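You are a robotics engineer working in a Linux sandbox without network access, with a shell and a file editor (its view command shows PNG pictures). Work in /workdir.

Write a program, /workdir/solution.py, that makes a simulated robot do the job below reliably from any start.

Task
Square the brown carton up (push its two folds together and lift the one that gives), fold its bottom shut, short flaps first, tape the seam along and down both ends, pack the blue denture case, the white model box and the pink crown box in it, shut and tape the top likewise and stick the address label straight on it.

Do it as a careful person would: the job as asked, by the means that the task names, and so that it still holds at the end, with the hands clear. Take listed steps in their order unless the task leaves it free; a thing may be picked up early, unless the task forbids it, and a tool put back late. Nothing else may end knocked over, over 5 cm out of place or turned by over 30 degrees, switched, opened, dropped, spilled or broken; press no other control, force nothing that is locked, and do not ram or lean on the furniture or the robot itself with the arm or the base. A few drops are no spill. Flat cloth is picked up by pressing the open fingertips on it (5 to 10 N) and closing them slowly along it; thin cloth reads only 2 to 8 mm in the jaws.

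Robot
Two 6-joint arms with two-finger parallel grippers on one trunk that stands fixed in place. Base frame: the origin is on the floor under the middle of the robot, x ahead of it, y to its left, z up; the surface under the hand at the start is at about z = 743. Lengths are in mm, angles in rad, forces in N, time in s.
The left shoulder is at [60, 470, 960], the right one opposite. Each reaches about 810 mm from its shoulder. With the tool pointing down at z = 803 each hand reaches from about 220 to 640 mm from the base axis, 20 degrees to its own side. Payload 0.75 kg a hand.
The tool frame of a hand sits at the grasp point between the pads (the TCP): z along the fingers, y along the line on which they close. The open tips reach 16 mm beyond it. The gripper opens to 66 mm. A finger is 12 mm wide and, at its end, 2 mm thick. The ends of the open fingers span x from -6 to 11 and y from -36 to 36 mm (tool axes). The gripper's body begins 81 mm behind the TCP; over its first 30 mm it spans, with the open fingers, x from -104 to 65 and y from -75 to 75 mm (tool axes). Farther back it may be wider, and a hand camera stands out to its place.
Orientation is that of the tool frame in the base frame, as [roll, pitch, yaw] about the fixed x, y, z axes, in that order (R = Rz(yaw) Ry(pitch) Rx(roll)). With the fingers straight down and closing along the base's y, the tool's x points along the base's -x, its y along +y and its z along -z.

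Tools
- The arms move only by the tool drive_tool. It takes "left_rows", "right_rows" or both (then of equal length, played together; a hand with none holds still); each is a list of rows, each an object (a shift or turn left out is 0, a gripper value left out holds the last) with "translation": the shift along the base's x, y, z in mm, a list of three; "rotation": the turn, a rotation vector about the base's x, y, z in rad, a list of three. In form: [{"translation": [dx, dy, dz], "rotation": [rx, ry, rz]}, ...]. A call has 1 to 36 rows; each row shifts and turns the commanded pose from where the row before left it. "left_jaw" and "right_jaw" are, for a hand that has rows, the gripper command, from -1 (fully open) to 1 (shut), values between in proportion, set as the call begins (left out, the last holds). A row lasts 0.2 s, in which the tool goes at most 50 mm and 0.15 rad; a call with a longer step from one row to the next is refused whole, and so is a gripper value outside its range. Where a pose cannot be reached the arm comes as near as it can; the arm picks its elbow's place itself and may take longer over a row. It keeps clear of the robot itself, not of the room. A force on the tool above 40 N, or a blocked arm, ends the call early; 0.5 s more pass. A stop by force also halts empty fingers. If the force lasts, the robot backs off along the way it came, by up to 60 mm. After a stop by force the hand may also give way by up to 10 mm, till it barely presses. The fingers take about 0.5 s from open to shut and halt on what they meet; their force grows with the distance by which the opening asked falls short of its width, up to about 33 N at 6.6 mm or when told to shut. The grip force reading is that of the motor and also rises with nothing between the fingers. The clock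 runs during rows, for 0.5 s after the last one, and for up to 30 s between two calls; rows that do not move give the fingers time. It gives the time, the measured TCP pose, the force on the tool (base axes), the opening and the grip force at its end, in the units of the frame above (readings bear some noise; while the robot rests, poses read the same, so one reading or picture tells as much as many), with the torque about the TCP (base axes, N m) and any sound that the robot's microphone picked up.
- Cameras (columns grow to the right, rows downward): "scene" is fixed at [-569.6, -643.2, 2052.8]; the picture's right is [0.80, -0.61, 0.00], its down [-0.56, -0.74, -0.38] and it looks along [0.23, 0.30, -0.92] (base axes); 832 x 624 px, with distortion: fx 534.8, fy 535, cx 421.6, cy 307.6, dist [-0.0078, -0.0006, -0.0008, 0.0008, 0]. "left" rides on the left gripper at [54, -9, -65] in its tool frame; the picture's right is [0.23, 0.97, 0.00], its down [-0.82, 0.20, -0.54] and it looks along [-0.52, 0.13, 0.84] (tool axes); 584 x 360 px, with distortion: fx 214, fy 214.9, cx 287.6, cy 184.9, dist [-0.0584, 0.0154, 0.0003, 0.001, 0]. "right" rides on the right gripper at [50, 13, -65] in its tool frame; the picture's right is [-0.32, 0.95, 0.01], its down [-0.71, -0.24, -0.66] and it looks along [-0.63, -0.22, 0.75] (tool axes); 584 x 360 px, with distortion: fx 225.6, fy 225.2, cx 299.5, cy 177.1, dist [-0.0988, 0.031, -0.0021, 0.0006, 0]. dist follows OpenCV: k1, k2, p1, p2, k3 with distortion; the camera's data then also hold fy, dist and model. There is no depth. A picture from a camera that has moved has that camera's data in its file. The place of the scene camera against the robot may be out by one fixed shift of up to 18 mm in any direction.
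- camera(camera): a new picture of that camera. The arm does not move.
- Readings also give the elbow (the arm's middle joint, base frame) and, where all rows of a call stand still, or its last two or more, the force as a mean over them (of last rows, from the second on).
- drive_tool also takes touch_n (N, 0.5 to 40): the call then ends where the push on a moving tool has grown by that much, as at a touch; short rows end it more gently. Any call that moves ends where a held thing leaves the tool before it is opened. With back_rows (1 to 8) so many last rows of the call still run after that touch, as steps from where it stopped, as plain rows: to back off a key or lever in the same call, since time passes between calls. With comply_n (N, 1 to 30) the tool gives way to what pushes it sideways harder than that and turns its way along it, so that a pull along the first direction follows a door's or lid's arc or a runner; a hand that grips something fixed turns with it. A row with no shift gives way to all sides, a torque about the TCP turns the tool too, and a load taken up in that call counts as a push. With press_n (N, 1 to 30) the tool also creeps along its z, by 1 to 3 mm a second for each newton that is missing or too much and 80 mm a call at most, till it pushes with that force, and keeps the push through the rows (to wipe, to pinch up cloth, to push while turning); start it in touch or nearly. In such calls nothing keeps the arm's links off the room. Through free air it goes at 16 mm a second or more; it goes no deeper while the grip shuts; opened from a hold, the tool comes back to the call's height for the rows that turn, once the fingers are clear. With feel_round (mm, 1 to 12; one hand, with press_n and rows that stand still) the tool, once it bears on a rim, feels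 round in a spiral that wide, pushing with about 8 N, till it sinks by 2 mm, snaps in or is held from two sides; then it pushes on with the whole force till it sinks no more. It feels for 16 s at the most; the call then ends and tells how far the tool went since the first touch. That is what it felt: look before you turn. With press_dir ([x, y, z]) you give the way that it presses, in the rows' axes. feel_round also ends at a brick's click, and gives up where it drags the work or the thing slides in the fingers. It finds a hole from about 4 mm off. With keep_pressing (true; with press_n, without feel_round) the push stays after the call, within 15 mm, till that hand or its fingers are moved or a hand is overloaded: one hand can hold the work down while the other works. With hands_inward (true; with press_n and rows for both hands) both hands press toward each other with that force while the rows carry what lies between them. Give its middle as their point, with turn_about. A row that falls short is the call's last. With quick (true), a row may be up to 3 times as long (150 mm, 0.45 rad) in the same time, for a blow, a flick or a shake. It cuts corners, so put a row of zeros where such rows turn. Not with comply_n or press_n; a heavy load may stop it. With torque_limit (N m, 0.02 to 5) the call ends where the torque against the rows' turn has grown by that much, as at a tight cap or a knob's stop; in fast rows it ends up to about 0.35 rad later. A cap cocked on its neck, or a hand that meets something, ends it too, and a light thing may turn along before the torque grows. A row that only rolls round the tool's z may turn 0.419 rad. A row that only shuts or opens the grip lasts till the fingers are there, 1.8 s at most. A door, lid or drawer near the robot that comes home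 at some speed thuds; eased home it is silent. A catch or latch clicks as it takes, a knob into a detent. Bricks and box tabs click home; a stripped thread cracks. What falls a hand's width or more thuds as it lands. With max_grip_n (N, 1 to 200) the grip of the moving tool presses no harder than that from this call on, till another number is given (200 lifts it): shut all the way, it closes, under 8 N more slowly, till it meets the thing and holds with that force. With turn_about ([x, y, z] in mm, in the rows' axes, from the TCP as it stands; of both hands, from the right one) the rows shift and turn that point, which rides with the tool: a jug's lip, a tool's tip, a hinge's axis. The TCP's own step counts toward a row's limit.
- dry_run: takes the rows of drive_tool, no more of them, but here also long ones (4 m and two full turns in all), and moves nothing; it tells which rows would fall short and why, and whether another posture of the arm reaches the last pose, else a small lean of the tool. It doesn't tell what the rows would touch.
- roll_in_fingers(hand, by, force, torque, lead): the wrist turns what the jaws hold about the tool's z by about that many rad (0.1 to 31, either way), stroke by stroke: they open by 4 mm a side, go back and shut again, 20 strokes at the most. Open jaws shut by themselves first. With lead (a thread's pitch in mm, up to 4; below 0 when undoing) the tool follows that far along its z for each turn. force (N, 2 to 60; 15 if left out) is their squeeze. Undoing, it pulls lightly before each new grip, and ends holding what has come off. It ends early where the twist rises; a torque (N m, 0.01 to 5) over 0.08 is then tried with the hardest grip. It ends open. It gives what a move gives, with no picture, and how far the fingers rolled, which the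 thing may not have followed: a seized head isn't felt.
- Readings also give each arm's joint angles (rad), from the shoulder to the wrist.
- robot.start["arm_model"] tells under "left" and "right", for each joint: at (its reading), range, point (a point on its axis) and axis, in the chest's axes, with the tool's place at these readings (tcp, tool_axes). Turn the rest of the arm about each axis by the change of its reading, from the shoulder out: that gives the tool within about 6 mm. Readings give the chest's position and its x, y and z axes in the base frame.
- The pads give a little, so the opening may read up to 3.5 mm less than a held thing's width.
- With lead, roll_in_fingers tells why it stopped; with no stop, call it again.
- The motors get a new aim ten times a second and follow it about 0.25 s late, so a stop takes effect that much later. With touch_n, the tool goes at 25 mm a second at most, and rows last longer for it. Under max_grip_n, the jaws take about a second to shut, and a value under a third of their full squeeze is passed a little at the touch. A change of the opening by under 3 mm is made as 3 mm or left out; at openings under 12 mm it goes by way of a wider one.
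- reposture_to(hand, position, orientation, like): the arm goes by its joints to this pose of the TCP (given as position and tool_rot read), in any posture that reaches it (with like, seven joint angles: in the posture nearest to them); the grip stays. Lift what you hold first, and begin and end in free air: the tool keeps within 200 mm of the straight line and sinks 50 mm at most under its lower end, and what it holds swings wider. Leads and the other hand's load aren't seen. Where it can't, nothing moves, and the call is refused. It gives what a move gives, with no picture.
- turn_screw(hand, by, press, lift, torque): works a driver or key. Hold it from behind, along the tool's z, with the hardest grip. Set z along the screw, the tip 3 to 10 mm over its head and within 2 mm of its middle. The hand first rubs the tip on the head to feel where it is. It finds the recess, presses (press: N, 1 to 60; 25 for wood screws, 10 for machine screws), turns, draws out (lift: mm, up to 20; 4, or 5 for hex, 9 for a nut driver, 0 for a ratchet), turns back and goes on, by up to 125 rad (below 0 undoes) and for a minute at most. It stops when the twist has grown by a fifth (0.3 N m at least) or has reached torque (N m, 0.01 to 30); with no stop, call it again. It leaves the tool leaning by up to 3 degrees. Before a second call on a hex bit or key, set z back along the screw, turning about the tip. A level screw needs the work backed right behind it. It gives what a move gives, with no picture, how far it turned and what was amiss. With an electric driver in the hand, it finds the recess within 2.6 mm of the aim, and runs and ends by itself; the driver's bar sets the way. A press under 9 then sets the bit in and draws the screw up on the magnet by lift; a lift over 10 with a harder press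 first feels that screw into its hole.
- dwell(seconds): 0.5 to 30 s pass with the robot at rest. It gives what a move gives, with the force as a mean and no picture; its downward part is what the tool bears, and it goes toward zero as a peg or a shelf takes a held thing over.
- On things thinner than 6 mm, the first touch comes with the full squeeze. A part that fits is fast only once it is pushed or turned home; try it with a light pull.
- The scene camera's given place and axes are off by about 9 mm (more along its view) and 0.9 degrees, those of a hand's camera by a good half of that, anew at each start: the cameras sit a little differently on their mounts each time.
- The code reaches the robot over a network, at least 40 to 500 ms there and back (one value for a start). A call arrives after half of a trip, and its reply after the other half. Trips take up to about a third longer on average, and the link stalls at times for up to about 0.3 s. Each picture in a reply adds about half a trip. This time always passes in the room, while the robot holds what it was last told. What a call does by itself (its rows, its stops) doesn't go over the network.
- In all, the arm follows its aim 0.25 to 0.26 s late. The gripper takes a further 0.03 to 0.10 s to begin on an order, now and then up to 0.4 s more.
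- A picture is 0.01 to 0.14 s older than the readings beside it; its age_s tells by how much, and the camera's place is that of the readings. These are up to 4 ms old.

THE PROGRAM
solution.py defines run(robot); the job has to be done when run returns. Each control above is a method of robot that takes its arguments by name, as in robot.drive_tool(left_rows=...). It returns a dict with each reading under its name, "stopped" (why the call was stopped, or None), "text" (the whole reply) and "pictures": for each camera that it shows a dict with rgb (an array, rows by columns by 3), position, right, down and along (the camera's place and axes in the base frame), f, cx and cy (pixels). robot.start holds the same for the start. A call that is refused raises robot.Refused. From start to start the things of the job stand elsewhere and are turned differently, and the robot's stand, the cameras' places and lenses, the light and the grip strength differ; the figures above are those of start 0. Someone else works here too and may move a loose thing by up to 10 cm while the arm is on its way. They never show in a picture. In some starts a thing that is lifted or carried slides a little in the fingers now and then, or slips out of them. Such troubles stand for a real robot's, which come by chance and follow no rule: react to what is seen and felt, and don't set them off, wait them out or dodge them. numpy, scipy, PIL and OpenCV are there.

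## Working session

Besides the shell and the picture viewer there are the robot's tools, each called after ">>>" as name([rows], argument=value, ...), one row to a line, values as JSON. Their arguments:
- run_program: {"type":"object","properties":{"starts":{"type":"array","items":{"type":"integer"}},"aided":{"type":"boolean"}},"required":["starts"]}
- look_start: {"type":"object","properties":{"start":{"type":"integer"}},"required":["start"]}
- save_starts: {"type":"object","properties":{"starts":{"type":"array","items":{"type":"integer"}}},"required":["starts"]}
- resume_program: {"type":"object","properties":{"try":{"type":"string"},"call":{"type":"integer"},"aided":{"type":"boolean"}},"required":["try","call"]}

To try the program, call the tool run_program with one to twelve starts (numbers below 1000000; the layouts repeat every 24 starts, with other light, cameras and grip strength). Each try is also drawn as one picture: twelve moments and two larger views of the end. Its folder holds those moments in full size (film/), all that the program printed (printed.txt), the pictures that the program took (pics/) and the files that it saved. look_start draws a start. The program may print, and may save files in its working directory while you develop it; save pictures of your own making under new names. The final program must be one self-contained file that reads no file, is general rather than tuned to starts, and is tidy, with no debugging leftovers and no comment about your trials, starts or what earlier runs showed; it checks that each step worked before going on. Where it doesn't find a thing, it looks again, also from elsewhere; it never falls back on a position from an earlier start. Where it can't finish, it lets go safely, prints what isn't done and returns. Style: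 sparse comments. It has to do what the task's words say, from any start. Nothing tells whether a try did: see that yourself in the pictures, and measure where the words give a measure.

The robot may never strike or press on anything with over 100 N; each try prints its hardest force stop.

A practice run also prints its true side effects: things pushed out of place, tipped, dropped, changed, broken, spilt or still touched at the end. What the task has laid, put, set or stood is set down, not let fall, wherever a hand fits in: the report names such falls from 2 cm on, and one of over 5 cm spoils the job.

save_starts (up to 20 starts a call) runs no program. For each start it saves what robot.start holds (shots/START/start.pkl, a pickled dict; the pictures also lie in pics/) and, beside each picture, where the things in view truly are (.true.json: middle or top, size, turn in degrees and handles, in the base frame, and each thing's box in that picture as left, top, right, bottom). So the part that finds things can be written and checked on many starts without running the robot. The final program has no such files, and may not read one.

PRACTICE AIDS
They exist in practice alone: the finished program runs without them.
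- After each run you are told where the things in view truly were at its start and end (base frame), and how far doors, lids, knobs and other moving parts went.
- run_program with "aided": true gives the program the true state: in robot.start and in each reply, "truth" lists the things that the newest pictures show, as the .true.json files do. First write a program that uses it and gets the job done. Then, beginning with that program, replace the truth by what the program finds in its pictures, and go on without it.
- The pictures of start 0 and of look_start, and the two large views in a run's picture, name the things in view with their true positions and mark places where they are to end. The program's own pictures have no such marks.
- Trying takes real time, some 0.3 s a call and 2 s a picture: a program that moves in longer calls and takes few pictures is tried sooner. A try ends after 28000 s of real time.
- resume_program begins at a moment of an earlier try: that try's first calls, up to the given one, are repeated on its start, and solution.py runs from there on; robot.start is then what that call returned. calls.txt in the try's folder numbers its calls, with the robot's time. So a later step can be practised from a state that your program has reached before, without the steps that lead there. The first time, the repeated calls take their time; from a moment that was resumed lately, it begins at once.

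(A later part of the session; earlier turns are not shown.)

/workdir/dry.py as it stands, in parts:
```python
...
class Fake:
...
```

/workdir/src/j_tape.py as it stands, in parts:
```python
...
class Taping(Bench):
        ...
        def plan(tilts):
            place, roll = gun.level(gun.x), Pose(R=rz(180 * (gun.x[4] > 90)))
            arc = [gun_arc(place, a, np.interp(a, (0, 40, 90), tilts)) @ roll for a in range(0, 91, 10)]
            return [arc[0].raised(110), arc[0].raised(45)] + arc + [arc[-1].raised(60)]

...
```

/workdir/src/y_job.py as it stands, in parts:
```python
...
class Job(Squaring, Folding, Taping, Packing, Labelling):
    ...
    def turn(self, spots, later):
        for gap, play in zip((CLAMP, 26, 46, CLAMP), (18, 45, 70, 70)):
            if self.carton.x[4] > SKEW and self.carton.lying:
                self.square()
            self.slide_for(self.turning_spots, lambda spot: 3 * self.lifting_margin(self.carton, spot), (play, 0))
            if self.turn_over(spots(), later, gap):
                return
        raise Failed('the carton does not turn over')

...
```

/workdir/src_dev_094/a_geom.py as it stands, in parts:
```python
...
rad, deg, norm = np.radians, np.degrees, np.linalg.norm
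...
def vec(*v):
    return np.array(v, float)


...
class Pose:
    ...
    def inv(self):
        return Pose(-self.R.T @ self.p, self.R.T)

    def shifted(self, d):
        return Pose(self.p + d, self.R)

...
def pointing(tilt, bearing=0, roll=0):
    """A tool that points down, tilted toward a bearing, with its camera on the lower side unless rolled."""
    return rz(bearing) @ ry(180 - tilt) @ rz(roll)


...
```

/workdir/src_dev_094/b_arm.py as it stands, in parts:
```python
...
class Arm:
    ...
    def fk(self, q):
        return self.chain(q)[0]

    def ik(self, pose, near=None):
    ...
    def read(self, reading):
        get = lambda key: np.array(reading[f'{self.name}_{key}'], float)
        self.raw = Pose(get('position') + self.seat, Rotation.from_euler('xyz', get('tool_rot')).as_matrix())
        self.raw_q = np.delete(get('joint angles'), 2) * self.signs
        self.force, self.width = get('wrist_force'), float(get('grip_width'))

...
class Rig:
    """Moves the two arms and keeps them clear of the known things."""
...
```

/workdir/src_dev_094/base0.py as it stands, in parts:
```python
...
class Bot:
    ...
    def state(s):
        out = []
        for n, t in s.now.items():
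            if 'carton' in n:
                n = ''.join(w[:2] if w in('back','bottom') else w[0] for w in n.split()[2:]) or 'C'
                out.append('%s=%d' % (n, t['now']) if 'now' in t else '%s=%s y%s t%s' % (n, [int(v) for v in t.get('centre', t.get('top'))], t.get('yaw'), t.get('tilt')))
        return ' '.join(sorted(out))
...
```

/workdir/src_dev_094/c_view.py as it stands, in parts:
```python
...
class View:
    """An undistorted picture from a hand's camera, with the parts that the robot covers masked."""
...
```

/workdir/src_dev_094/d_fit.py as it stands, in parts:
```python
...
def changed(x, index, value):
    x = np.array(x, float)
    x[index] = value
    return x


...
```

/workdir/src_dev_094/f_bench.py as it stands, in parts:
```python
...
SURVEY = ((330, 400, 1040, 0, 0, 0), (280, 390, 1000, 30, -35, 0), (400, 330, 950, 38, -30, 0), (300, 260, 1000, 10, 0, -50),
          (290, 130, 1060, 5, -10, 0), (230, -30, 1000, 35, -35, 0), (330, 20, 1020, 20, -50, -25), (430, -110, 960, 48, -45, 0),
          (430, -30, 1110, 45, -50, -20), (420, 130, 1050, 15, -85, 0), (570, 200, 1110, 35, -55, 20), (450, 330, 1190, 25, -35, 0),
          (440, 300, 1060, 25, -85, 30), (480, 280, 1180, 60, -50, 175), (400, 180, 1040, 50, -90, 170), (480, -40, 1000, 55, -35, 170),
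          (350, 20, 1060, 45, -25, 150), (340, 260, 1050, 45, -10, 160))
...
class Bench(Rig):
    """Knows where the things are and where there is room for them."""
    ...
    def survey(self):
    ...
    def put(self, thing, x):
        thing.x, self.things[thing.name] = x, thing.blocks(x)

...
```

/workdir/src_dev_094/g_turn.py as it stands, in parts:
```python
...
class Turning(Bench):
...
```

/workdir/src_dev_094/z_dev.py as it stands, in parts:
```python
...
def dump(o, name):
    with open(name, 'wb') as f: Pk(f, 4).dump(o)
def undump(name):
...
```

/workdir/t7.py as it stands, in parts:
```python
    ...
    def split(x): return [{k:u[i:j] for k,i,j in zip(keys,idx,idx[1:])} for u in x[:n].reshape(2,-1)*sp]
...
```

```bash
cd /workdir && cat src/c_view.py src/d_fit.py | sed -n '1,400p'
```

```text
# ---------------------------------------------------------------- cameras

HUES = {'blue': (212, 18, 0.3), 'green': (158, 22, 0.25), 'pink': (335, 22, 0.18), 'red': (0, 17, 0.42), 'brown': (34, 15, 0.27)}


class View:
    """An undistorted picture from a hand's camera, with the parts that the robot covers masked."""

    def __init__(self, rig, arm, picture):
        self.arm, self.q = arm, arm.raw_q
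        R = Rotation.from_matrix(np.column_stack([picture[k] for k in ('right', 'down', 'along')])).as_matrix()
        self.mount = arm.fk(self.q).inv() @ Pose(picture['position'] + arm.seat, R)
        self.focus, self.centre = vec(picture['f'], picture.get('fy', picture['f'])), vec(picture['cx'], picture['cy'])
        K = np.vstack([np.column_stack([np.diag(self.focus), self.centre]), UP])
        rgb = np.asarray(picture['rgb'], np.uint8)
        self.size = rgb.shape[1::-1]
        grid = cv2.initUndistortRectifyMap(K, vec(*picture.get('dist', np.zeros(5))), None, K, self.size, cv2.CV_32FC2)[0]
        self.rgb = cv2.remap(rgb, grid, None, cv2.INTER_CUBIC, borderMode=cv2.BORDER_REPLICATE)
        self.place()
        self.clear = np.zeros(rgb.shape[:2], np.uint8)
        self.clear[3:-3, 3:-3] = 1
        tip, root = (vec(*itertools.product(*ranges)) for ranges in (((-8, 13), (-2, 5), (18,)), ((-38, 25), (-2, 27), (-50,))))
        for side in (-1, 1):
            finger = (np.linspace(tip, root, 12).reshape(-1, 3) + EY * arm.width / 2) * vec(1, side, 1)
            pixels, depth = self.project(arm.pose @ finger)
            cv2.fillConvexPoly(self.clear, cv2.convexHull(pixels[depth > 8].astype(np.int32)), 0)
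        balls = rig.other(arm).balls(rig.other(arm).q)
        balls = np.delete(balls, np.arange(len(rig.other(arm).load)) + 2 * len(FINGER) + len(PALM), 0)
        for pixel, depth, radius in zip(*self.project(balls[:, :3]), balls[:, 3]):
            if depth > radius + 20:
                cv2.circle(self.clear, tuple(map(int, pixel)), int(1.25 * radius * self.focus[0] / depth), 0, -1)

    def place(self):
        self.pose = self.arm.fk(self.q + self.arm.offset) @ self.mount @ self.arm.eye

    def project(self, points):
        c = (points - self.pose.p) @ self.pose.R
        return c[..., :2] / np.maximum(c[..., 2:], 1e-2) * self.focus + self.centre, c[..., 2]

    def pick(self, image, points):
        """The image's values at the points, and which of them are in sight."""
        pixels = self.project(points)[0].astype(np.float32)
        shape, pixels = pixels.shape[:-1], pixels.reshape(len(pixels), -1, 2)
        return (cv2.remap(image, pixels, None, cv2.INTER_LINEAR).reshape(shape + image.shape[2:]),
                cv2.remap(self.clear, pixels, None, cv2.INTER_NEAREST).reshape(shape) > 0)

    @cached_property
    def tone(self):
        """Brightness and two colour differences, all logarithmic."""
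        r, g, b = cv2.split(np.log(cv2.GaussianBlur(self.rgb.astype(np.float32), None, 0.6) + 12))
        return np.dstack([(r + g + b) / 3, 2 * (r - g), 1.5 * (g - b)])

    def mask(self, colour):
        hue, saturation, value = cv2.split(cv2.cvtColor((self.rgb / self.arm.white).astype(np.float32), cv2.COLOR_RGB2HSV))
        if colour == 'white':
            return (saturation < np.where(hue > 150, 0.2, 0.12)) & (value > 0.6)
        middle, spread, least = HUES[colour]
        return (abs(wrap(hue - middle, 360)) < spread) & (saturation > least) & (value > 0.25)

    @cached_property
    def features(self):
        sift = cv2.SIFT_create(900, contrastThreshold=0.012, enable_precise_upscale=True)
        keys, marks = sift.detectAndCompute(cv2.cvtColor(self.rgb, cv2.COLOR_RGB2GRAY), cv2.erode(self.clear, np.ones((9, 9))))
        marks = np.zeros((0, 128)) if marks is None else np.sqrt(marks / marks.sum(1, keepdims=True))
        return (np.reshape([k.pt for k in keys], (-1, 2)) - self.centre) / self.focus, marks

    @cached_property
    def lines(self):
        """For twelve directions, at half size: how much an edge across that direction stands out nearby."""
        slope = slopes(cv2.GaussianBlur(self.tone, None, 0.8))
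        floor = 2 * np.median(np.sqrt(slope[0] + slope[2]))
        maps = [cv2.dilate(ridges(slope, 15 * k, floor) * self.clear, np.ones((3, 3))) for k in range(12)]
        maps = np.array([cv2.pyrDown(m) for m in maps])
        return (maps - maps.mean(0)).astype(np.float16)


def slopes(image):
    u, v = np.gradient(image, axis=(1, 0))
    return (u * u).sum(-1), (u * v).sum(-1), (v * v).sum(-1)


def ridges(slope, angle, floor):
    c, s = float(cosd(angle)), float(sind(angle))
    across = c * c * slope[0] + 2 * c * s * slope[1] + s * s * slope[2]
    ridge = np.maximum(np.sqrt(abs(across)) - 1.7 * np.sqrt(abs(slope[0] + slope[2] - across)), 0)
    return ridge / (ridge + floor + 1e-4)


def tie_points(views, gate):
    """Points that three or more views share, and rows of view, point and normalised picture position."""
    uv, marks = zip(*(view.features for view in views))
    rays = [unit(np.column_stack([u, np.ones(len(u))])) @ view.pose.R.T for u, view in zip(uv, views)]
    first, links = np.cumsum([0] + [len(u) for u in uv]), [np.zeros((0, 2), int)]
    for i, j in itertools.combinations([i for i in range(len(views)) if len(uv[i]) > 15], 2):
        normals = unit(np.cross(rays[i], views[i].pose.p - views[j].pose.p))
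        alike = marks[i] @ marks[j].T * (abs(normals @ rays[j].T) < gate)
        mate = alike.argmax(1)
        second, best = np.sqrt(np.maximum(2 - 2 * np.partition(alike, -2)[:, -2:], 0)).T
        own = np.flatnonzero((best < 0.78 * second) & (best < 0.5) & (alike.argmax(0)[mate] == np.arange(len(mate))))
        if gate > 0.02:
            agree = cv2.findEssentialMat(uv[i][own], uv[j][mate[own]], np.eye(3), cv2.RANSAC, 0.999, 1 / 220)[1] if len(own) > 13 else None
            own = own[agree.ravel() > 0] if np.count_nonzero(agree) > 12 else own[:0]
        links.append(np.column_stack([own + first[i], mate[own] + first[j]]))
    links, uv, rays = np.vstack(links), np.vstack(uv), np.vstack(rays)
    group = connected_components(sparse.coo_matrix((np.ones(len(links)), links.T), (len(uv),) * 2), directed=False)[1]
    camera = np.repeat(np.arange(len(views)), np.diff(first))
    origins = np.array([v.pose.p for v in views])[camera]
    points, seen = [], []
    for label in np.flatnonzero(np.bincount(group) >= 3):
        own = np.flatnonzero(group == label)
        across = np.eye(3) - rays[own, :, None] * rays[own, None]
        point = np.linalg.lstsq(across.sum(0), np.einsum('nij,nj->i', across, origins[own]), rcond=None)[0]
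        sight = point - origins[own]
        if len(set(camera[own])) >= 0.8 * len(own) and (unit(sight) * rays[own]).sum(1).min() > np.cos(gate) \
                and 100 < norm(sight, axis=1).min() < 1000:
            seen += [(camera[i], len(points), *uv[i]) for i in own]
            points.append(point)
    return np.reshape(points, (-1, 3)), np.reshape(seen, (-1, 4))


def calibrate(arms, views, gate):
    """Finds the joint offsets and the seats of arms and cameras by bundle adjustment. Returns the points that fit well."""
    points, seen = tie_points(views, gate)
    if len(points) < 40:
        raise Failed('the pictures share too little to calibrate the arms')
    camera, point = seen[:, :2].T.astype(int)
    spread = np.concatenate([rad([1, 0.4, 0.4, 3, 1.5, 2.4]), [3] * 5, [6], rad([0.3] * 3)])

    def cameras(x):
        for arm, v in zip(arms, x.reshape(2, -1) * spread):
            arm.adjust(v[:6], v[6:9], Pose(v[9:12], turn(v[12:])))
        for view in views:
            view.place()
        return np.array([v.pose.p for v in views]), np.array([v.pose.R for v in views])

    def blocks(values, columns, count):
        shape = (values.shape[1] * len(values), values.shape[2] * count)
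        return sparse.bsr_matrix((values, columns, np.arange(len(values) + 1)), shape=shape).tocsr()

    x = np.ravel([np.concatenate([arm.offset, arm.seat, arm.eye.p, turn_of(arm.eye.R)]) / spread for arm in arms])
    for k in range(18):
        moved = [cameras(x + d) for d in np.eye(len(x)) * 1e-3]
        C, R = cameras(x)
        D = np.array([np.hstack([c - C, turn_of(r @ R.transpose(0, 2, 1))]).ravel() for c, r in moved]).T * 1e3
        sight = points[point] - C[camera]
        local = np.einsum('nij,ni->nj', R[camera], sight)
        uv = local[:, :2] / local[:, 2:]
        miss = (uv - seen[:, 2:]) * 220
        weight = 1 / np.hypot(max(0.5, 60 * gate * 0.65 ** k), norm(miss, axis=1))
        P = np.concatenate([np.tile(np.eye(2), (len(uv), 1, 1)), -uv[:, :, None]], 2)
        P = P * (220 * weight / local[:, 2])[:, None, None] @ R[camera].transpose(0, 2, 1)
        Jc = blocks(np.concatenate([-P, np.cross(P, sight[:, None])], 2), camera, len(views))
        Jp = blocks(P, point, len(points))
        V = np.tile(np.eye(3) * 1e-4, (len(points), 1, 1))
        np.add.at(V, point, P.transpose(0, 2, 1) @ P)
        doubt = np.linalg.inv(V)
        V, W, r = blocks(doubt, np.arange(len(points)), len(points)), Jc.T @ Jp, (miss * weight[:, None]).ravel()
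        H = D.T @ (Jc.T @ Jc - W @ V @ W.T).toarray() @ D + np.eye(len(x))
        step = -np.linalg.solve(H, D.T @ (Jc.T @ r - W @ (V @ (Jp.T @ r))) + x)
        x += step
        points -= (V @ (Jp.T @ r + W.T @ (D @ step))).reshape(-1, 3)
    cameras(x)
    return points[(np.bincount(point, norm(miss, axis=1) < 1) >= 3) & (np.trace(doubt, axis1=1, axis2=2) < 60)]


def balance(arm, views):
    """Takes the brightest of the nearly grey things in an arm's views for white."""
    pixels = np.vstack([view.rgb[::3, ::3].reshape(-1, 3) for view in views if view.arm is arm])
    pixels = pixels[pixels.max(1) < 250]
    arm.white = np.median(pixels[pixels.min(1) >= np.percentile(pixels.min(1), 98.5)], axis=0)


def looking(arm, target, bearing, slope, distance):
    """A tool pose whose camera sees the target past the fingers."""
    R = pointing(90 - slope, bearing)
    return Pose(target - R[:, 2] * distance, R @ ry(-deg(np.arcsin(arm.sight[0])) - 18)) @ Pose(-CAMERA)


# ---------------------------------------------------------------- fitting blocks to pictures

class Outline:
    """The edges of shape(x), a list of blocks. The parameters x begin with a position and a yaw."""

    def __init__(self, shape, x, views, screens=(), step=8):
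        self.shape, self.views, self.screens = shape, views, list(screens)
        self.samples = [block.edges(step) for block in shape(x)]

    def points(self, blocks):
        return np.vstack([b.pose @ (s[:, 0] * b.size / 2) for b, s in zip(blocks, self.samples)])

    def seen(self, x, cell=6):
        """For each view: the numbers, places, pixels and normals of the samples in sight, one to a cell of pixels."""
        blocks = self.shape(x)
        points = self.points(blocks)
        along, facing = np.vstack([s[:, 1:] @ b.pose.R.T for b, s in zip(blocks, self.samples)]).transpose(1, 0, 2)
        for view in self.views:
            rays = unit(points - view.pose.p)
            own = np.flatnonzero(view.pick(view.clear, points)[1] & (abs((rays * facing).sum(1)) < 0.13)
                                 & (abs((rays * along).sum(1)) < 0.96))
            for block in blocks + self.screens:
                own = own[~block.hides(view.pose.p, points[own])]
            if len(own) > 5:
                own = own[np.unique(view.project(points[own])[0] // cell @ (1, 1e5), return_index=True)[1]]
                pixels = view.project(points[own])[0]
                yield view, own, points[own], pixels, unit(view.project(points[own] + along[own])[0] - pixels)[:, ::-1] * (1, -1)

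    @staticmethod
    def support(view, pixels, normals):
        column, row = np.moveaxis(np.clip(pixels / 2 + 0.5, 0, np.array(view.lines.shape[:0:-1]) - 1).astype(int), -1, 0)
        return view.lines[np.rint(heading(normals.T) / 15).astype(int) % 12, row, column].sum(-1, dtype=float) - 0.06 * len(normals)

    def score(self, x):
        return sum(self.support(view, pixels, normals) for view, _, _, pixels, normals in self.seen(x))

    def sweep(self, x, reach, turns, cell=4):
        """The best few of all shifts within reach at each of the turns."""
        shifts = grid((-reach, -reach), (reach + 1, reach + 1), max(cell, reach / 22), 0)
        scores = np.zeros((len(turns),) + shifts.shape[:2])
        for score, yaw in zip(scores, turns):
            for view, _, points, _, normals in self.seen(changed(x, 3, x[3] + yaw)):
                score += self.support(view, view.project(points[::2] + shifts[:, :, None])[0], normals[::2])
        peaks = sorted(np.argwhere(scores == ndimage.maximum_filter(scores, 5)), key=lambda p: -scores[tuple(p)])
        return [np.concatenate([x[:3] + shifts[i, j], [x[3] + turns[k]], x[4:]]) for k, i, j in peaks[:3]]

    def best(self, x, options):
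        """The best of many options that are seen much like x."""
        points = np.array([self.points(self.shape(option)) for option in options])
        return options[np.argmax(sum(self.support(view, view.project(points[:, own])[0], normals)
                                     for view, own, _, _, normals in self.seen(x)))]

    def scan(self, x, index, values):
        return max((changed(x, index, v) for v in values), key=self.score)

    def refine(self, x, spread, widths=(3, 2, 1.5, 1, 1, 0.8)):
        """Draws the edges to those in the pictures. Returns x and the share of the samples that lie on one."""
        start, spread, share = x, np.array(spread, float), 0
        free = np.flatnonzero(spread)
        offsets = np.arange(-7, 7.1, 0.5)
        for width in widths:
            nearby = np.array([self.points(self.shape(changed(x, i, x[i] + 0.1))) for i in free])
            H, g, hits = np.diag(spread[free] ** -2.0), (start - x)[free] / spread[free] ** 2, [[False]]
            for view, own, points, pixels, normals in self.seen(x, 1):
                across = pixels[:, None] + offsets[:, None] * normals[:, None]
                profile = sum(cv2.remap(view.tone, (across + t * normals[:, None, ::-1] * (1, -1)).astype(np.float32),
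                                        None, cv2.INTER_LINEAR) for t in (-1.5, 0, 1.5)) / 3
                slope = norm(profile[:, 2:] - profile[:, :-2], axis=-1)
                before, here, after = slope[:, :-2], slope[:, 1:-1], slope[:, 2:]
                place = offsets[2:-2] + 0.25 * (after - before) / np.maximum(2 * here - before - after, 1e-6)
                clearness = (here >= np.maximum(before, after)) * here ** 2 / (here ** 2 + 0.03 ** 2)
                weight = clearness * np.exp(-0.5 * (place / width) ** 2)
                weight /= weight.sum(1, keepdims=True) + 0.3
                J = ((view.project(nearby[:, own])[0] - pixels) * normals).sum(-1) * 10
                H += J * weight.sum(1) @ J.T / width ** 2
                g += J @ (weight * place).sum(1) / width ** 2
                close = np.maximum(view.focus[0] / norm(points - view.pose.p, axis=1, keepdims=True), 1)
                hits.append(((clearness > 0.4) & (abs(place) < close)).any(1))
            x, share = changed(x, free, x[free] + np.linalg.solve(H, g)), np.concatenate(hits).mean()
        return x, share


def changed(x, index, value):
    x = np.array(x, float)
    x[index] = value
    return x


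def grid(low, high, cell, z):
    return np.stack(np.meshgrid(np.arange(low[0], high[0], cell), np.arange(low[1], high[1], cell), [float(z)]), -1)[:, :, 0]


def vote(views, points, colour):
    """The share of the views in which each point has the colour."""
    values, seen = zip(*(view.pick(view.mask(colour).astype(np.float32), points) for view in views))
    return (np.array(values) * seen).sum(0) / (np.sum(seen, 0) + 0.03 * len(views))


def match(points, marks, yaws):
    """Where on a level grid a pattern fits best. Its marks are lines, each with a map that is high along them."""
    cell, best = points[0, 1, 0] - points[0, 0, 0], (-1, None)
    for yaw in yaws:
        score = 1
        for lines, layer in marks:
            dots = np.vstack([np.linspace(a, b, int(norm(vec(*a) - b)) + 1) for a, b in lines]) @ rz(yaw)[:2, :2].T / cell
            half = int(abs(dots).max()) + 1.5
            kernel = np.histogram2d(dots[:, 1], dots[:, 0], np.arange(-half, half + 1))[0] / len(dots)
            layer = (layer(yaw) if callable(layer) else layer).astype(np.float32)
            score = score * cv2.filter2D(layer, -1, kernel, borderType=cv2.BORDER_CONSTANT)
        if score.max() > best[0]:
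            best = score.max(), Pose(points.reshape(-1, 3)[score.argmax()], rz(yaw))
    return best[1], abs(best[0]) ** (1 / len(marks))


def loop(corners):
    return list(zip(corners, np.roll(corners, 1, 0)))


def oblong(length, width, y=0):
    return loop(vec((1, 1), (1, -1), (-1, -1), (-1, 1)) * (length / 2, width / 2) + (0, y))


def circle(radius):
    return loop([rz(a)[:2, 0] * radius for a in range(0, 360, 30)])


def rim_points(half_length, half_width):
    return np.vstack([np.linspace((*a, 0), (*b, 0), 9)[1:] for a, b in oblong(2 * half_length, 2 * half_width)])
```

```bash
cd /workdir && ls runs/096_start224/pics | head -12; cat runs/096_start224/pics/000_left.json; echo; f=$(ls runs/096_start224/pics/*_left.json | sed -n 3p); cat $f; echo; cat dry_more.py; cat t1.py; ls shots | tr '\n' ' '; ls data | tr '\n' ' '; nproc; cat src/a_geom.py | sed -n 1,140p
```

```text
000_left.json
000_left.png
000_right.json
000_right.png
000_scene.json
000_scene.png
008_left.json
008_left.png
012_left.json
012_left.png
016_left.json
016_left.png
{"position": [315.7, 187.9, 1105.6], "right": [-0.2308, 0.9718, 0.0479], "down": [0.7703, 0.1524, 0.6192], "along": [0.5944, 0.1798, -0.7838], "f": 197.7, "cx": 296.6, "cy": 172.3, "fy": 197.9, "dist": [-0.109, 0.0335, -0.001, 0.0, 0], "model": "radial", "age_s": 0.037}
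{"position": [208.1, 419.1, 1031.9], "right": [0.3728, 0.9234, -0.0913], "down": [0.3709, -0.0581, 0.9268], "along": [0.8506, -0.3794, -0.3642], "f": 197.7, "cx": 296.6, "cy": 172.3, "fy": 197.9, "dist": [-0.109, 0.0335, -0.001, 0.0, 0], "model": "radial", "age_s": 0.034}
HeldGun.find=lambda s,v:(changed(s.x,[3,4],(job.sw,0)),1)
class _O:
    def __init__(s,*a,**k): pass
    def refine(s,x,*a): return x,1
    def sweep(s,x,*a): return [x]
Outline=_O
_p=Rig.play
def _play(s,tracks,pushes=None,gaps=None,**o):
    r=_p(s,tracks,pushes,gaps,**o); s.heard='rip, rip'; names=[f.name for f in traceback.extract_stack()]
    if 'take_gun' in names and s.right.gap==0: s.right.width=20
    return r
Rig.play=_play
Taping.bare_spots=lambda s:(setattr(s.carton,"taped",True),s.put(s.carton,changed(s.carton.x,range(5,9),90)),s.locate_carton(),[s.look(s.carton.rim @ (-104 * a.side, 0, -10), [a], 290, 2, (40, 48, 32)) for a in s.free_arms()],vec())[-1]
def inverted(s):
    s.carton=s.carton.turned(next(s.spots(s.work_cost,range(-100,-40,8)))); s.put(s.carton,changed(s.carton.x,range(5,9),90)); s.carton.taped=True
    for a in s.arms: arrive(a,a.ik(Pose((300,480*a.side,1060),pointing(0)),vec(0,0,2,0,1,0)))
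Job.inverted=inverted
_p2=Rig.play
def _play2(s,*a,**o):
    r=_p2(s,*a,**o)
    if {'pack','move_box'} & {f.name for f in traceback.extract_stack()}:
        for a in s.arms:
            if a.gap==0: a.width=getattr(s,"ww",50)
    return r
Rig.play=_play2
_bn=Packing.bring_near
def bn(s,b):
    s.n=getattr(s,'n',0)+1
    if s.n>4: raise Failed('too many relays')
    _bn(s,b)
Packing.bring_near=bn
Rig.hop=lambda s,a,q:Rig.play(s,{a:between(a.goal_q,q)},hop=1)
_pu=Packing.pick_up
def pu(s,b,a,g): s.ww=box_width(b.x[4:],g); _pu(s,b,a,g)
Packing.pick_up=pu
_O.best=lambda s,x,o:x
_lf=Label.find
Label.find=lambda s,v,a,f:(changed(s.x,3,job.carton.x[3]) if f>job.floor+5 else s.x,1)
_cl=Turning.clamp
def cl(s,ways,gap):
    for a,w in ways.items():
        m,tr=a.plan(w,s.around('carton'),gap)
        if m<3:
            r=[a.room(q) for q in tr]; B=[a.balls(q,gap) for q in tr]
            print('   CL',a.name,'room',round(min(r)*100),'at',int(np.argmin(r)),[(k[:5],round(v.min()),f'{v.argmin()}/{len(v)}') for k in s.things if k!='carton' and (v:=clearance(B,s.things[k])).min()<3])
    _cl(s,ways,gap)
Turning.clamp=cl

_tg=Taping.take_gun
def tg(s):
    s.sw=None; _tg(s); g=np.random.default_rng(int(abs(s.carton.x[:2].sum()))); s.sw=g.uniform(114,133); s.fr=g.uniform(15,28)
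Taping.take_gun=tg
_p3=Rig.play
def _play3(s,tracks,*a,**o):
    if getattr(s,'sw',None) and len(s.right.load) and not s.in_hand:
        slant=lambda q:deg(np.arcsin((s.right.fk(q)@HeldGun.grip(changed(HeldGun.x,3,s.sw)).inv()).R[2,2]))
        if s.right.weight>2:
            for q in tracks.get(s.right,[]): s.sw+=slant(q)-np.clip(slant(q),-s.fr,s.fr)
            if s.right.weight==3: print('slant',round(slant(q)),'fr',round(s.fr))
    return _p3(s,tracks,*a,**o)
Rig.play=_play3
_ro=Rig.route
def ro(s,a,g):
    c=_ro(s,a,g)
    if '-r' in sys.argv and 'lay_gun' in [f.name for f in traceback.extract_stack()]: print('   route',[deg(q).round().astype(int).tolist() for q in c],'maxtilt',round(max(deg(np.arccos(-a.fk(q).R[2,2])) for p,r in zip(c,c[1:]) for q in between(p,r))))
    return c
Rig.route=ro
exec(open('env.py').read())
def draw(v,O,x,col=(255,0,0),k=2):
    im=cv2.resize(v.rgb,None,fx=k,fy=k,interpolation=cv2.INTER_CUBIC)
    for w,_,_,px,_ in O.seen(x):
        if w is v:
            for p in px: cv2.circle(im,tuple(np.rint((p+.5)*k-.5).astype(int).tolist()),1,col,-1)
    return im
def crop(v,O,x,k=3,r=40):
    c=np.clip(v.project(np.mean([b.pose.p for b in O.shape(x)],0))[0],r,np.array(v.size)-r).astype(int); return draw(v,O,x,k=k)[(c[1]-r)*k:(c[1]+r)*k,(c[0]-r)*k:(c[0]+r)*k]
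def plan_view(job,polys=(),k=.36):
    im=cv2.resize(np.where(job.space>0,200,90).astype(np.uint8).T[::-1,::-1].copy(),None,fx=5*k,fy=5*k,interpolation=0); im=np.dstack([im]*3).copy()
    P=lambda p:np.rint((vec(AREA[1][1],AREA[1][0])-np.array(p)[...,1::-1])*k).astype(np.int32)
    for n,ts in job.things.items():
        for t in ts:
            if n in('table','stand'): continue
            if isinstance(t,Block): cv2.polylines(im,[cv2.convexHull(P(t.corners))],True,(120,60,0) if n=='carton' else (0,0,255))
            else: [cv2.circle(im,tuple(p.tolist()),1,(255,0,255)) for p in P(t)]
    for p,c in polys: cv2.polylines(im,[P(p)],True,c)
    return im
def why(a,poses):
    poses=filled(poses)
    for q in a.ik(poses[0]):
        t=[q]
        for p in poses[1:]: t.append(a.ik(p,t[-1]))
        r=[a.room(q) for q in t]; i=int(np.argmin(r)); print('  ',a.name,'room %.2f at %d/%d'%(r[i],i,len(t)),deg(t[i]).round(),'first',deg(t[0]).round()[3:],'last',deg(t[-1]).round()[3:],'jump %.2f'%abs(np.diff(t,axis=0)).max(initial=0))
0 1 10 11 12 13 14 15 16 17 18 19 2 20 21 22 23 24 25 26 27 28 29 3 30 31 32 33 34 35 36 37 38 39 4 5 6 7 8 9 j0.pkl j1.pkl j10.pkl j11.pkl j12.pkl j13.pkl j14.pkl j15.pkl j16.pkl j17.pkl j18.pkl j19.pkl j2.pkl j20.pkl j21.pkl j22.pkl j23.pkl j3.pkl j4.pkl j5.pkl j6.pkl j7.pkl j8.pkl j9.pkl s0.pkl s1.pkl s10.pkl s11.pkl s14.pkl s17.pkl s2.pkl s20.pkl s3.pkl s4.pkl s5.pkl s6.pkl s7.pkl s8.pkl s9.pkl 2
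"""Sets up a flat carton, tapes its bottom, packs three things, tapes its top and labels it."""
import contextlib
import copy
import itertools
from functools import cached_property

import cv2
import numpy as np
from scipy import ndimage, sparse
from scipy.sparse.csgraph import connected_components, shortest_path
from scipy.spatial import ConvexHull
from scipy.spatial.distance import cdist
from scipy.spatial.transform import Rotation

rad, deg, norm = np.radians, np.degrees, np.linalg.norm


class Failed(Exception):
    """A step did not work out."""


# ---------------------------------------------------------------- geometry

def vec(*v):
    return np.array(v, float)


EX, EY, UP = np.eye(3)
NONE = np.zeros(3)
CORNERS = vec(*itertools.product((-1, 1), repeat=3))


def unit(v):
    v = np.asarray(v, float)
    return v / np.maximum(norm(v, axis=-1, keepdims=True), 1e-12)


def sind(a):
    return np.sin(rad(a))


def cosd(a):
    return np.cos(rad(a))


def wrap(a, period=2 * np.pi):
    return (a + period / 2) % period - period / 2


def rx(degrees):
    c, s = cosd(degrees), sind(degrees)
    return np.array([[1, 0, 0], [0, c, -s], [0, s, c]])


def ry(degrees):
    c, s = cosd(degrees), sind(degrees)
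    return np.array([[c, 0, s], [0, 1, 0], [-s, 0, c]])


def rz(degrees):
    c, s = cosd(degrees), sind(degrees)
    return np.array([[c, -s, 0], [s, c, 0], [0, 0, 1]])


def turn(v):
    return cv2.Rodrigues(np.asarray(v, float))[0]


def turn_of(R):
    return Rotation.from_matrix(R).as_rotvec()


def heading(v):
    return deg(np.arctan2(v[1], v[0]))


class Pose:
    def __init__(self, p=NONE, R=None):
        self.p = np.array(p, float)
        self.R = np.eye(3) if R is None else R

    def __matmul__(self, other):
        if isinstance(other, Pose):
            return Pose(self.p + self.R @ other.p, self.R @ other.R)
        if isinstance(other, Block):
            return type(other)(self @ other.pose, other.size)
        return np.asarray(other, float) @ self.R.T + self.p

    def inv(self):
        return Pose(-self.R.T @ self.p, self.R.T)

    def shifted(self, d):
        return Pose(self.p + d, self.R)

    def raised(self, d):
        return self.shifted(UP * d)

    def ahead(self, d):
        return self.shifted(self.R[:, 2] * d)

    def toward(self, other, t):
        return Pose(self.p + t * (other.p - self.p), turn(t * turn_of(other.R @ self.R.T)) @ self.R)

    def angle_to(self, other):
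        return np.arccos(np.clip(((self.R * other.R).sum() - 1) / 2, -1, 1))

    def steps_to(self, other, step, spin):
        return int(max(norm(other.p - self.p) / step, self.angle_to(other) / spin)) + 1

    @property
    def yaw(self):
        return heading(self.R[:, 0])


class Block:
    def __init__(self, pose, size):
        self.pose, self.size = pose, np.array(size, float)

    @property
    def corners(self):
        return self.pose @ (CORNERS * self.size / 2)

    def distance(self, points):
        d = abs((points - self.pose.p) @ self.pose.R) - self.size / 2
        return norm(np.maximum(d, 0), axis=-1) + np.minimum(d.max(-1), 0)

    def edges(self, step):
        """Samples of the edges: place (in half sizes), direction, and the normal where it is only an outline."""
        return np.array([(np.roll((t, a, b), axis), np.roll(EX, axis), NONE)
                         for axis, length in enumerate(self.size) for a in (-1, 1) for b in (-1, 1)
                         for t in np.linspace(-1, 1, int(length / step) + 2)[1:-1]]).reshape(-1, 3, 3)

    def crossings(self, eye, rays):
        return (vec(-1, 1)[:, None, None] * (self.size / 2 - 0.2) - eye) / (rays + 1e-9)

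    def hides(self, eye, points):
        t = self.crossings((eye - self.pose.p) @ self.pose.R, (points - eye) @ self.pose.R)
        return np.maximum(t.min(0).max(-1), 0) < np.minimum(t.max(0).min(-1), 1)
```

```bash
cd /workdir && cat env.py && cat > osv.py <<'E'
"""offline survey from a run's pictures: osv.py RUN start... -> data/j{start}.pkl"""
exec(open('/workdir/t1.py').read())
import json,glob
def load(f):
    p=json.load(open(f[:-3]+'json')); p={k:np.array(v) if isinstance(v,list) else v for k,v in p.items()}; p['rgb']=cv2.imread(f)[...,::-1].copy(); return p
def cam(p): return Pose(p['position'],Rotation.from_matrix(np.column_stack([p[k] for k in('right','down','along')])).as_matrix())
def arrive(a,q): a.goal_q=q+a.offset; a.raw_q=q; a.raw=a.fk(q); a.width=66
trace=lambda *a:0
def offline(run,s):
    d=f'runs/{run}_start{s}/pics'; st=pickle.load(open('shots/0/start.pkl','rb')); files={}; mount={}
    for n,side in(('left',1),('right',-1)):
        files[n]=sorted(glob.glob(f'{d}/*_{n}.png'))
        M=[Pose((x,y*side,z),pointing(t,b*side,r*side)).inv()@cam(load(f)) for (x,y,z,t,b,r),f in zip(SURVEY,files[n][1:])]
        mount[n]=Pose(np.median([m.p for m in M],0),Rotation.from_matrix([m.R for m in M]).mean().as_matrix())
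        st['pictures'][n]=p=load(files[n].pop(0)); T=cam(p)@mount[n].inv(); st[n+'_position']=T.p; st[n+'_tool_rot']=Rotation.from_matrix(T.R).as_euler('xyz')
    class R: start=st
    job=Job(R)
    for a in job.arms: arrive(a,a.ik(a.raw,a.raw_q))
    def reach(self,ways,gap=None):
        for a,w in ways.items(): arrive(a,a.plan(w)[1][0]-a.offset)
    def view(a,f):
        p=load(f); arrive(a,a.ik((cam(p)@mount[a.name].inv()).shifted(a.seat),a.raw_q)); return View(job,a,p)
    r0,p0=Rig.reach,Bench.pictures
    Rig.reach=reach; Bench.pictures=lambda s,*arms:[view(a,files[a.name].pop(0)) for a in arms]
    job.survey(); Rig.reach,Bench.pictures=r0,p0; job.robot=None; job.mounts=mount
    return job
if __name__=='__main__' and sys.argv[0].endswith('osv.py'):
    for s in sys.argv[2:]:
        try: job=offline(sys.argv[1],s); dump(job,f'data/j{s}.pkl'); print(s,job.carton.x[:4].round(),[b.x[:2].round().tolist() for b in job.boxes+[job.gun]],deg(job.right.offset).round(1),flush=True)
        except Exception as e: print(s,'ERR',e)
E
export OMP_NUM_THREADS=1; time python3 osv.py 096 224
```

```text
import glob as _g
for _f in sorted(_g.glob('/workdir/src/[a-z]_*.py')): exec(compile(open(_f).read(),_f,'exec'))
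def sheet(ims,cols,scale=1,out='/workdir/v/a.png'):
    ims=[cv2.resize(i,None,fx=scale,fy=scale,interpolation=cv2.INTER_AREA if scale<1 else cv2.INTER_CUBIC) for i in ims]
    h=max(i.shape[0] for i in ims)+2; w=max(i.shape[1] for i in ims)+2
    M=np.zeros((h*((len(ims)-1)//cols+1),w*cols,3),np.uint8)
    for k,i in enumerate(ims): M[k//cols*h:k//cols*h+i.shape[0],k%cols*w:k%cols*w+i.shape[1]]=i
    cv2.imwrite(out,M[...,::-1])
224 [390. -92. 736. -99.] [[481.0, 179.0], [382.0, 192.0], [566.0, -88.0], [438.0, -325.0]] [-0.6 -0.4  0.1  2.2  1.8 -0. ]
real	0m38.004s
user	0m38.012s
sys	0m1.402s
```

```bash
cd /workdir && export OMP_NUM_THREADS=1; python3 dry.py "$(cut -d' ' -f2- ALL) finish" 224 | cut -c1-200; (python3 osv.py 096 $(seq 225 235) > /tmp/o1 2>&1; python3 osv.py 090 $(seq 100 106) >> /tmp/o1 2>&1) & (python3 osv.py 095 $(seq 212 223) > /tmp/o2 2>&1;  python3 osv.py 090 $(seq 107 111) >> /tmp/o2 2>&1); wait; cat /tmp/o1 /tmp/o2 | tr -s ' ' | sed 's/\.0//g'
```

```text
Still running in the background as job /tmp/bash_jobs.1000/62b5496c0d00 (pid 23670).Traceback (most recent call last):
  File "/workdir/dry.py", line 33, in <module>
    for step in sys.argv[1].split(): eval('job.'+step+'()'*('(' not in step))
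                                     ~~~~^^^^^^^^^^^^^^^^^^^^^^^^^^^^^^^^^^^^
  File "<string>", line 1, in <module>
  File "/workdir/src/h_square.py", line 139, in square
    self.locate_carton()
    ~~~~~~~~~~~~~~~~~~^^
  File "/workdir/src/f_bench.py", line 189, in locate_carton
    return self.locate(self.carton, self.free_arms(), self.carton.middle(self.carton.x).p[2] - self.floor, 370, 300)
           ~~~~~~~~~~~^^^^^^^^^^^^^^^^^^^^^^^^^^^^^^^^^^^^^^^^^^^^^^^^^^^^^^^^^^^^^^^^^^^^^^^^^^^^^^^^^^^^^^^^^^^^^^
  File "/workdir/src/f_bench.py", line 152, in locate
    views += self.look(place + UP * height, arms, away + 30 * attempt, attempt)
             ~~~~~~~~~^^^^^^^^^^^^^^^^^^^^^^^^^^^^^^^^^^^^^^^^^^^^^^^^^^^^^^^^^
  File "/workdir/src/f_bench.py", line 144, in look
    self.reach({arm: [choose(options, lambda pose: arm.plan([pose], others, OPEN)[0], 20)[0]]}, OPEN)
    ~~~~~~~~~~^^^^^^^^^^^^^^^^^^^^^^^^^^^^^^^^^^^^^^^^^^^^^^^^^^^^^^^^^^^^^^^^^^^^^^^^^^^^^^^^^^^^^^^
  File "/workdir/src/b_arm.py", line 336, in reach
    self.go(arm, track[0], gap)
    ~~~~~~~^^^^^^^^^^^^^^^^^^^^
  File "/workdir/src/b_arm.py", line 324, in go
    self.hop(arm, goal, 0)
    ~~~~~~~~^^^^^^^^^^^^^^
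TypeError: <lambda>() takes 3 positional arguments but 4 were given
```

```bash
cd /workdir && sed -i 's/^Rig.hop=lambda s,a,q:Rig.play(s,{a:between(a.goal_q,q)},hop=1)/Rig.hop=lambda s,a,q,*_:(setattr(a,"adrift",False),Rig.play(s,{a:between(a.goal_q,q)},hop=1))[1]/' dry_more.py; cat src/h_square.py | sed -n '95,150p'; cat src/i_fold.py | sed -n '60,120p'
```

```text
            self.press({left: left.push + 16 * along, right: -15 * along}, 3)
            low = folds[right].p[2] - right.pose.p[2] - 0.4
            trace('fold height', round(low, 1), round(left.lag[2], 1))
            if abs(low) < 1.3 and left.lag[2] > -2.5:
                return
            rise += 0.7 * low

    def unfold(self, notch):
        """Pushes the folds together, lifts the right one and bends the walls past square so that they stay."""
        left, right = self.arms
        risen = 90 - self.carton.x[4] if self.carton.x[4] < 82 else 0
        slide = 0 if risen else self.make_room()
        flat = frame(self.carton.x) @ Pose(EX * WIDTH / 2 * (1 - cosd(risen)))
        self.reach(self.squaring_ways(flat, slide, risen), 30)
        along, level = flat.R[:, 0], self.feel_table(flat, risen, notch)
        folds = lambda *how, **more: self.both(lambda e: fold_pose(level[e], e, *how, **more))
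        if risen < 20:
            self.press_folds(folds(risen, back=-1), along)
            self.move({right: right.goal.raised(20 - risen / 2)}, 5)
        else:
            self.move(folds(risen, back=-1), 2, pushes={left: along - 2 * UP})
        for slope, part, force in (stage for stage in RISE if stage[0] > risen):
            diagonal = flat.R @ vec(LENGTH + WIDTH * cosd(slope), 0, WIDTH * sind(slope))
            push = unit(diagonal) * force
            with contextlib.suppress(Failed):
                self.move(folds(slope, part * slide), 7, pushes={left: push * (1, 1, 0), right: -push})
            apart = norm(right.pose @ (-2, 0, 16) - left.pose @ (-2, 0, 16))
            if self.stopped or abs(apart - norm(diagonal)) > (10 if 30 < slope < 60 else 16):
                trace('unfold failed', slope, round(apart - norm(diagonal), 1))
                self.move({right: folds(slide=part * slide)[right]} if slope < 40 else {}, 7, pushes=self.both(lambda e: NONE))
                sag = WIDTH * max(cosd(40) - cosd(slope), 0)
                self.move({left: left.goal.shifted(-12 * along), right: right.goal.shifted((12 + sag) * along)}, 4 + sag / 8,
                          gaps=self.both(lambda e: 40))
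                return self.lift(90)
        for slope, down, over in ((88, 10, 2), (100, 9, 2.5), (115, 7, 2.5), (138, 4, 4.5), (120, 3, 1.5), (106, 2, 0.5)):
            self.move({right: folds(slope, slide)[right]}, 10, hold=2 * (slope in (88, 138)),
                      pushes={right: flat.R @ ry(-slope) @ vec(-down, 0, over)})
            if slope == 88:
                self.move({left: folds(85, slide, 15, 8)[left]}, 5, pushes={left: NONE}, gaps={left: 40})
                self.move({left: [folds(85, slide, 50, 140)[left], folds(85, slide, 230, 190)[left]]})
        self.move({right: [right.goal.ahead(-15), right.goal.ahead(-70)]}, 10, pushes={right: NONE})
        self.put(self.carton, vec(*flat @ (slide - 60, 0, 0), flat.yaw, 8, 0, 0, 0, 0))

    def square(self):
        self.locate_carton()
        for notch in (3.6, 2.8, 4.4, 3.6, 2, 5.4, 2.8, 4.4):
            self.attempt(lambda: self.unfold(notch))
            self.locate_carton()
            if self.carton.x[4] < SKEW:
                return
        raise Failed('the folds do not give')

    def start_long_flaps(self):
        """Holds the short flaps down while the long ones are bent over them, and creases the near one."""
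        left, right = self.arms
        rim = self.carton.rim
        rest = {-1: self.carton.flaps[NEAR], 1: self.carton.flaps[FAR]}
        pinch = lambda angle, *how: self.both(lambda e: pinch_pose(rim, e, max(angle, rest[e]), *how))
        self.reach(self.folding_ways(rim)[1], 30)
        self.move(pinch(0, 84, 6, 3))
        self.settle(left, right)
        self.move(pinch(0, 22, 7, 3), 12)
        self.move(pinch(0, 3, 0, 3), 8, pushes=self.both(lambda e: -4.5 * UP))
        self.bear_down(10)
        self.move(pinch(0), gaps=self.both(lambda e: 0), hold=3, max_grip_n=200)
        for angle in (24, 36, 47):
            self.move(pinch(angle), spin=0.07)
            if max(left.width, right.width) > 10:
                self.move(pinch(0), spin=0.07)
                raise Failed('a long flap jams')
        self.move({left: pinch(22)[left]}, pushes={left: NONE})
        self.jaws({left: 20}, 2)
        self.move({left: pinch(22, 100, 10)[left]}, 20)
        self.move({left: [long_flap_pose(rim, -1, -1, 20, 30).ahead(-50).raised(15), long_flap_pose(rim, -1, -1, 20, 12)]}, gaps={left: 14})
        force = 4
        for angle in (40, 65, 88):
            force = self.shove({left: long_flap_pose(rim, -1, -1, angle)}, {left: long_flap_push(rim, -1, angle)}, force + 1)
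        self.move({left: [long_flap_pose(rim, -1, -1, 50, 20).ahead(-back) for back in (0, 90)]}, 12, pushes={left: NONE})
        self.move({right: pinch(22)[right]}, pushes={right: NONE})
        self.jaws({right: 20}, 2)
        self.move({right: pinch(22, 100, 10)[right]}, 20)
        self.put(self.carton, vec(*self.carton.x[:5], 80, 80, 44, 22))

    def crease_long_flaps(self):
        rim, force = self.carton.rim, 4
        sides, _ = choose((1, -1), lambda k: self.margin(self.folding_ways(rim, k)[2], 'carton'), 12)
        rest = {-sides: self.carton.flaps[NEAR], sides: self.carton.flaps[FAR]}
        self.reach(self.folding_ways(rim, sides)[2], 14)
        self.move(self.both(lambda e: long_flap_pose(rim, e, sides * e, rest[e], 14)))
        for part in (0.15, 0.45, 0.75, 1):
            angles = {e: a + part * (88 - a) for e, a in rest.items()}
            force = self.shove(self.both(lambda e: long_flap_pose(rim, e, sides * e, angles[e])),
                               self.both(lambda e: long_flap_push(rim, sides * e, angles[e])), force + 0.7)
        self.move(self.both(lambda e: long_flap_pose(rim, e, sides * e, 50, 20)), 12, pushes=self.both(lambda e: NONE))
        self.lift(50)
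        self.put(self.carton, vec(*self.carton.x[:5], 85, 85, 44, 44))

    def fold_flaps(self):
        """Creases all four flaps, the short ones first, going by the angles at which they are seen to rest."""
        for _ in range(9):
            short, long = self.carton.flaps[:NEAR], self.carton.flaps[NEAR:]
            if long.min() > 34:
                return
            if long.max() > 28:
                self.attempt(self.crease_long_flaps)
            else:
                self.attempt(self.start_long_flaps if short.min() > 28 or long.max() > 12 else self.fold_short_flaps)
            self.locate_carton()
        raise Failed('the flaps do not fold')
```

```bash
cd /workdir && grep -c . /tmp/o1 /tmp/o2; grep ERR /tmp/o1 /tmp/o2; cat > t22.py <<'E'
import glob,re,numpy as np
E={}
for f in sorted(glob.glob('runs/08[239]_start*/log.txt')+glob.glob('runs/09*_start*/log.txt')):
    want=None; pend=[]; last=None; begin=None
    for l in open(f):
        n=[float(v) for v in re.findall(r'-?\d+\.?\d*',l.split('>')[-1])]
        if '> turn to' in l: want=('slide' in l,np.array(n[:3]))
        elif '> see carton' in l and n[9]>.4:
            last=np.array([n[0],n[1],n[3]])
            if want is not None: pend.append((want[0],last-want[1])); want=None
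        elif '> ==' in l:
            s=l.split('==')[1].split()[0]
            for sl,e in pend: E.setdefault('slide' if sl else s,[]).append(e)
            if s in('fold_flaps','tape','pack') and begin is not None and last is not None: E.setdefault(s,[]).append(last-begin)
            pend=[]; begin=last
for k,v in E.items(): v=np.array(v); print(k,len(v),v.mean(0).round(),v.std(0).round(),v.min(0),v.max(0))
E
python3 t22.py
```

```text
/tmp/o1:18
/tmp/o2:17
stand_on_top 58 [2. 0. 1.] [6. 2. 2.] [-4. -3. -2.] [45. 15. 16.]
slide 56 [-2.  0. -0.] [3. 5. 1.] [-8. -4. -1.] [ 4. 26.  7.]
fold_flaps 82 [-2. -8. -6.] [3. 8. 2.] [ -9. -40. -14.] [ 8.  5. -2.]
tape 76 [-0. -2. -0.] [1. 4. 1.] [ -4. -20.  -5.] [2. 4. 1.]
lay_on_side 40 [-0.  0. -0.] [1. 1. 1.] [-3. -1. -2.] [2. 4. 1.]
stand_upright 40 [2. 0. 0.] [1. 1. 1.] [-1. -1. -1.] [5. 2. 2.]
pack 39 [ 0. -0.  0.] [2. 1. 1.] [-3. -1. -1.] [5. 1. 4.]
```

```bash
cd /workdir && cat > mc.py <<'E'
"""Monte Carlo dry run with landing noise: mc.py seed state... [-x]"""
import sys,io,contextlib as cl_
argv=sys.argv[:]; sys.argv=[argv[0],'']+[a for a in argv if a[0]=='-']
exec(open('/workdir/dry.py').read())
def jolt(s,mean,sd):
    d=vec(*mean)+np.clip(G.standard_t(4,3),-4,4)*sd; s.put(s.carton,changed(s.carton.x,[0,1,3],s.carton.x[[0,1,3]]+d))
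def after(c,name,mean,sd):
    f=getattr(c,name)
    def g(s,*a): r=f(s,*a); jolt(s,mean,sd); return r
    setattr(c,name,g)
after(Squaring,'square',(0,0,0),(5,6,2)); after(Turning,'turn_over',(1,0,0),(2,1.5,1)); after(Folding,'fold_flaps',(-2,-8,-6),(3,6,2)); after(Taping,'tape',(0,-2,0),(1,3,1)); after(Packing,'pack',(0,0,0),(2,1,1))
_sl=Turning.slide_for
STEPS=open('ALL').read().split()[1:]+['finish']
for seed in argv[1].split(','):
  for s in argv[2:]:
    if s[0]=='-': continue
    G=np.random.default_rng([int(seed),int(s)]); job=undump(f'data/j{s}.pkl'); job.robot=Fake; t=time.process_time(); Fake.rows=0; out=io.StringIO()
    for a in job.arms:
        if int(seed): a.offset=G.normal(size=6)*rad(vec(.6,.3,.3,2.2,1.2,1.8))
        arrive(a,a.goal_q)
    with cl_.redirect_stdout(sys.stdout if '-x' in argv else out):
        try:
            for step in STEPS:
                print('==',step,job.carton.x[[0,1,3]].round())
                if '-x' in argv: job.robot=None; dump((job,0,0),f'runs/mc_{step}.pkl'); job.robot=Fake
                getattr(job,step)()
        except Failed as e: print('FAILED',e)
    msg=[]
    for l in out.getvalue().split('\n'):
        if l.startswith('=='): at=l.split()[1]
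        elif any(k in l for k in('FAILED','Setback','CL ','arms ')):
            l=at+':'+' '.join(l.replace('Setback: the','').replace('np.','').split())[:70]
            if l not in msg: msg.append(l)
    print(seed,s,'%.0fs cpu %.0f sl %d'%(Fake.rows*.2,time.process_time()-t,out.getvalue().count('to slide')),*['| '+m for m in msg],flush=True)
E
export OMP_NUM_THREADS=1; python3 mc.py 0 224 -x | cut -c1-170 | head -40;  python3 mc.py 1,2 224 103
```

```text
== clear_space [390. -92. -99.]
== square [390. -92. -99.]
== stand_on_top [ 313. -130.  -95.]
   turn to [ 380. -120.] -83 8
== keep_in_reach [ 384. -118.  -83.]
== fold_flaps [ 384. -118.  -83.]
== keep_in_reach [ 384. -131.  -92.]
   turn to slide [ 380. -120.] -83 3 22
== tape [ 380. -120.  -83.]
   gun room 90
slant 24 fr 24
== lay_on_side [ 381. -122.  -84.]
   turn to [ 400. -100.] -70 -50
   CL right room 0 at 16 []
    right room -0.00 jump 0.11 wrist 1.66 [  10.   43.   66. -124. -103.   94.] ['<lambda>:100', 'clamp:93']
== stand_upright [ 398. -101.  -72.]
   turn to [400.   0.] -94 2
   CL left room 27 at 13 [('blue ', 2, '13/17')]
== pack [403.  -1. -95.]
== keep_in_reach [405.   1. -96.]
   turn to slide [ 380. -120.] -83 -378 17
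== fold_flaps [ 380. -120.  -83.]
== keep_in_reach [ 387. -135.  -92.]
   turn to slide [ 380. -120.] -83 0 17
== tape [ 380. -120.  -83.]
   gun room 90
slant 24 fr 24
== stick_label [ 380. -130.  -83.]
   label 35 90 40
== finish [ 380. -130.  -83.]
0 224 1152s cpu 31 sl 0
1 224 1151s cpu 23 sl 2 | stand_upright:CL left room 27 at 13 [('blue ', 2, '13/17')]
1 103 1156s cpu 22 sl 1
2 224 1118s cpu 28 sl 2 | lay_on_side:CL right room 1 at 16 [] | stand_upright:CL left room 27 at 13 [('blue ', 2, '13/17')]
2 103 1143s cpu 29 sl 0
```

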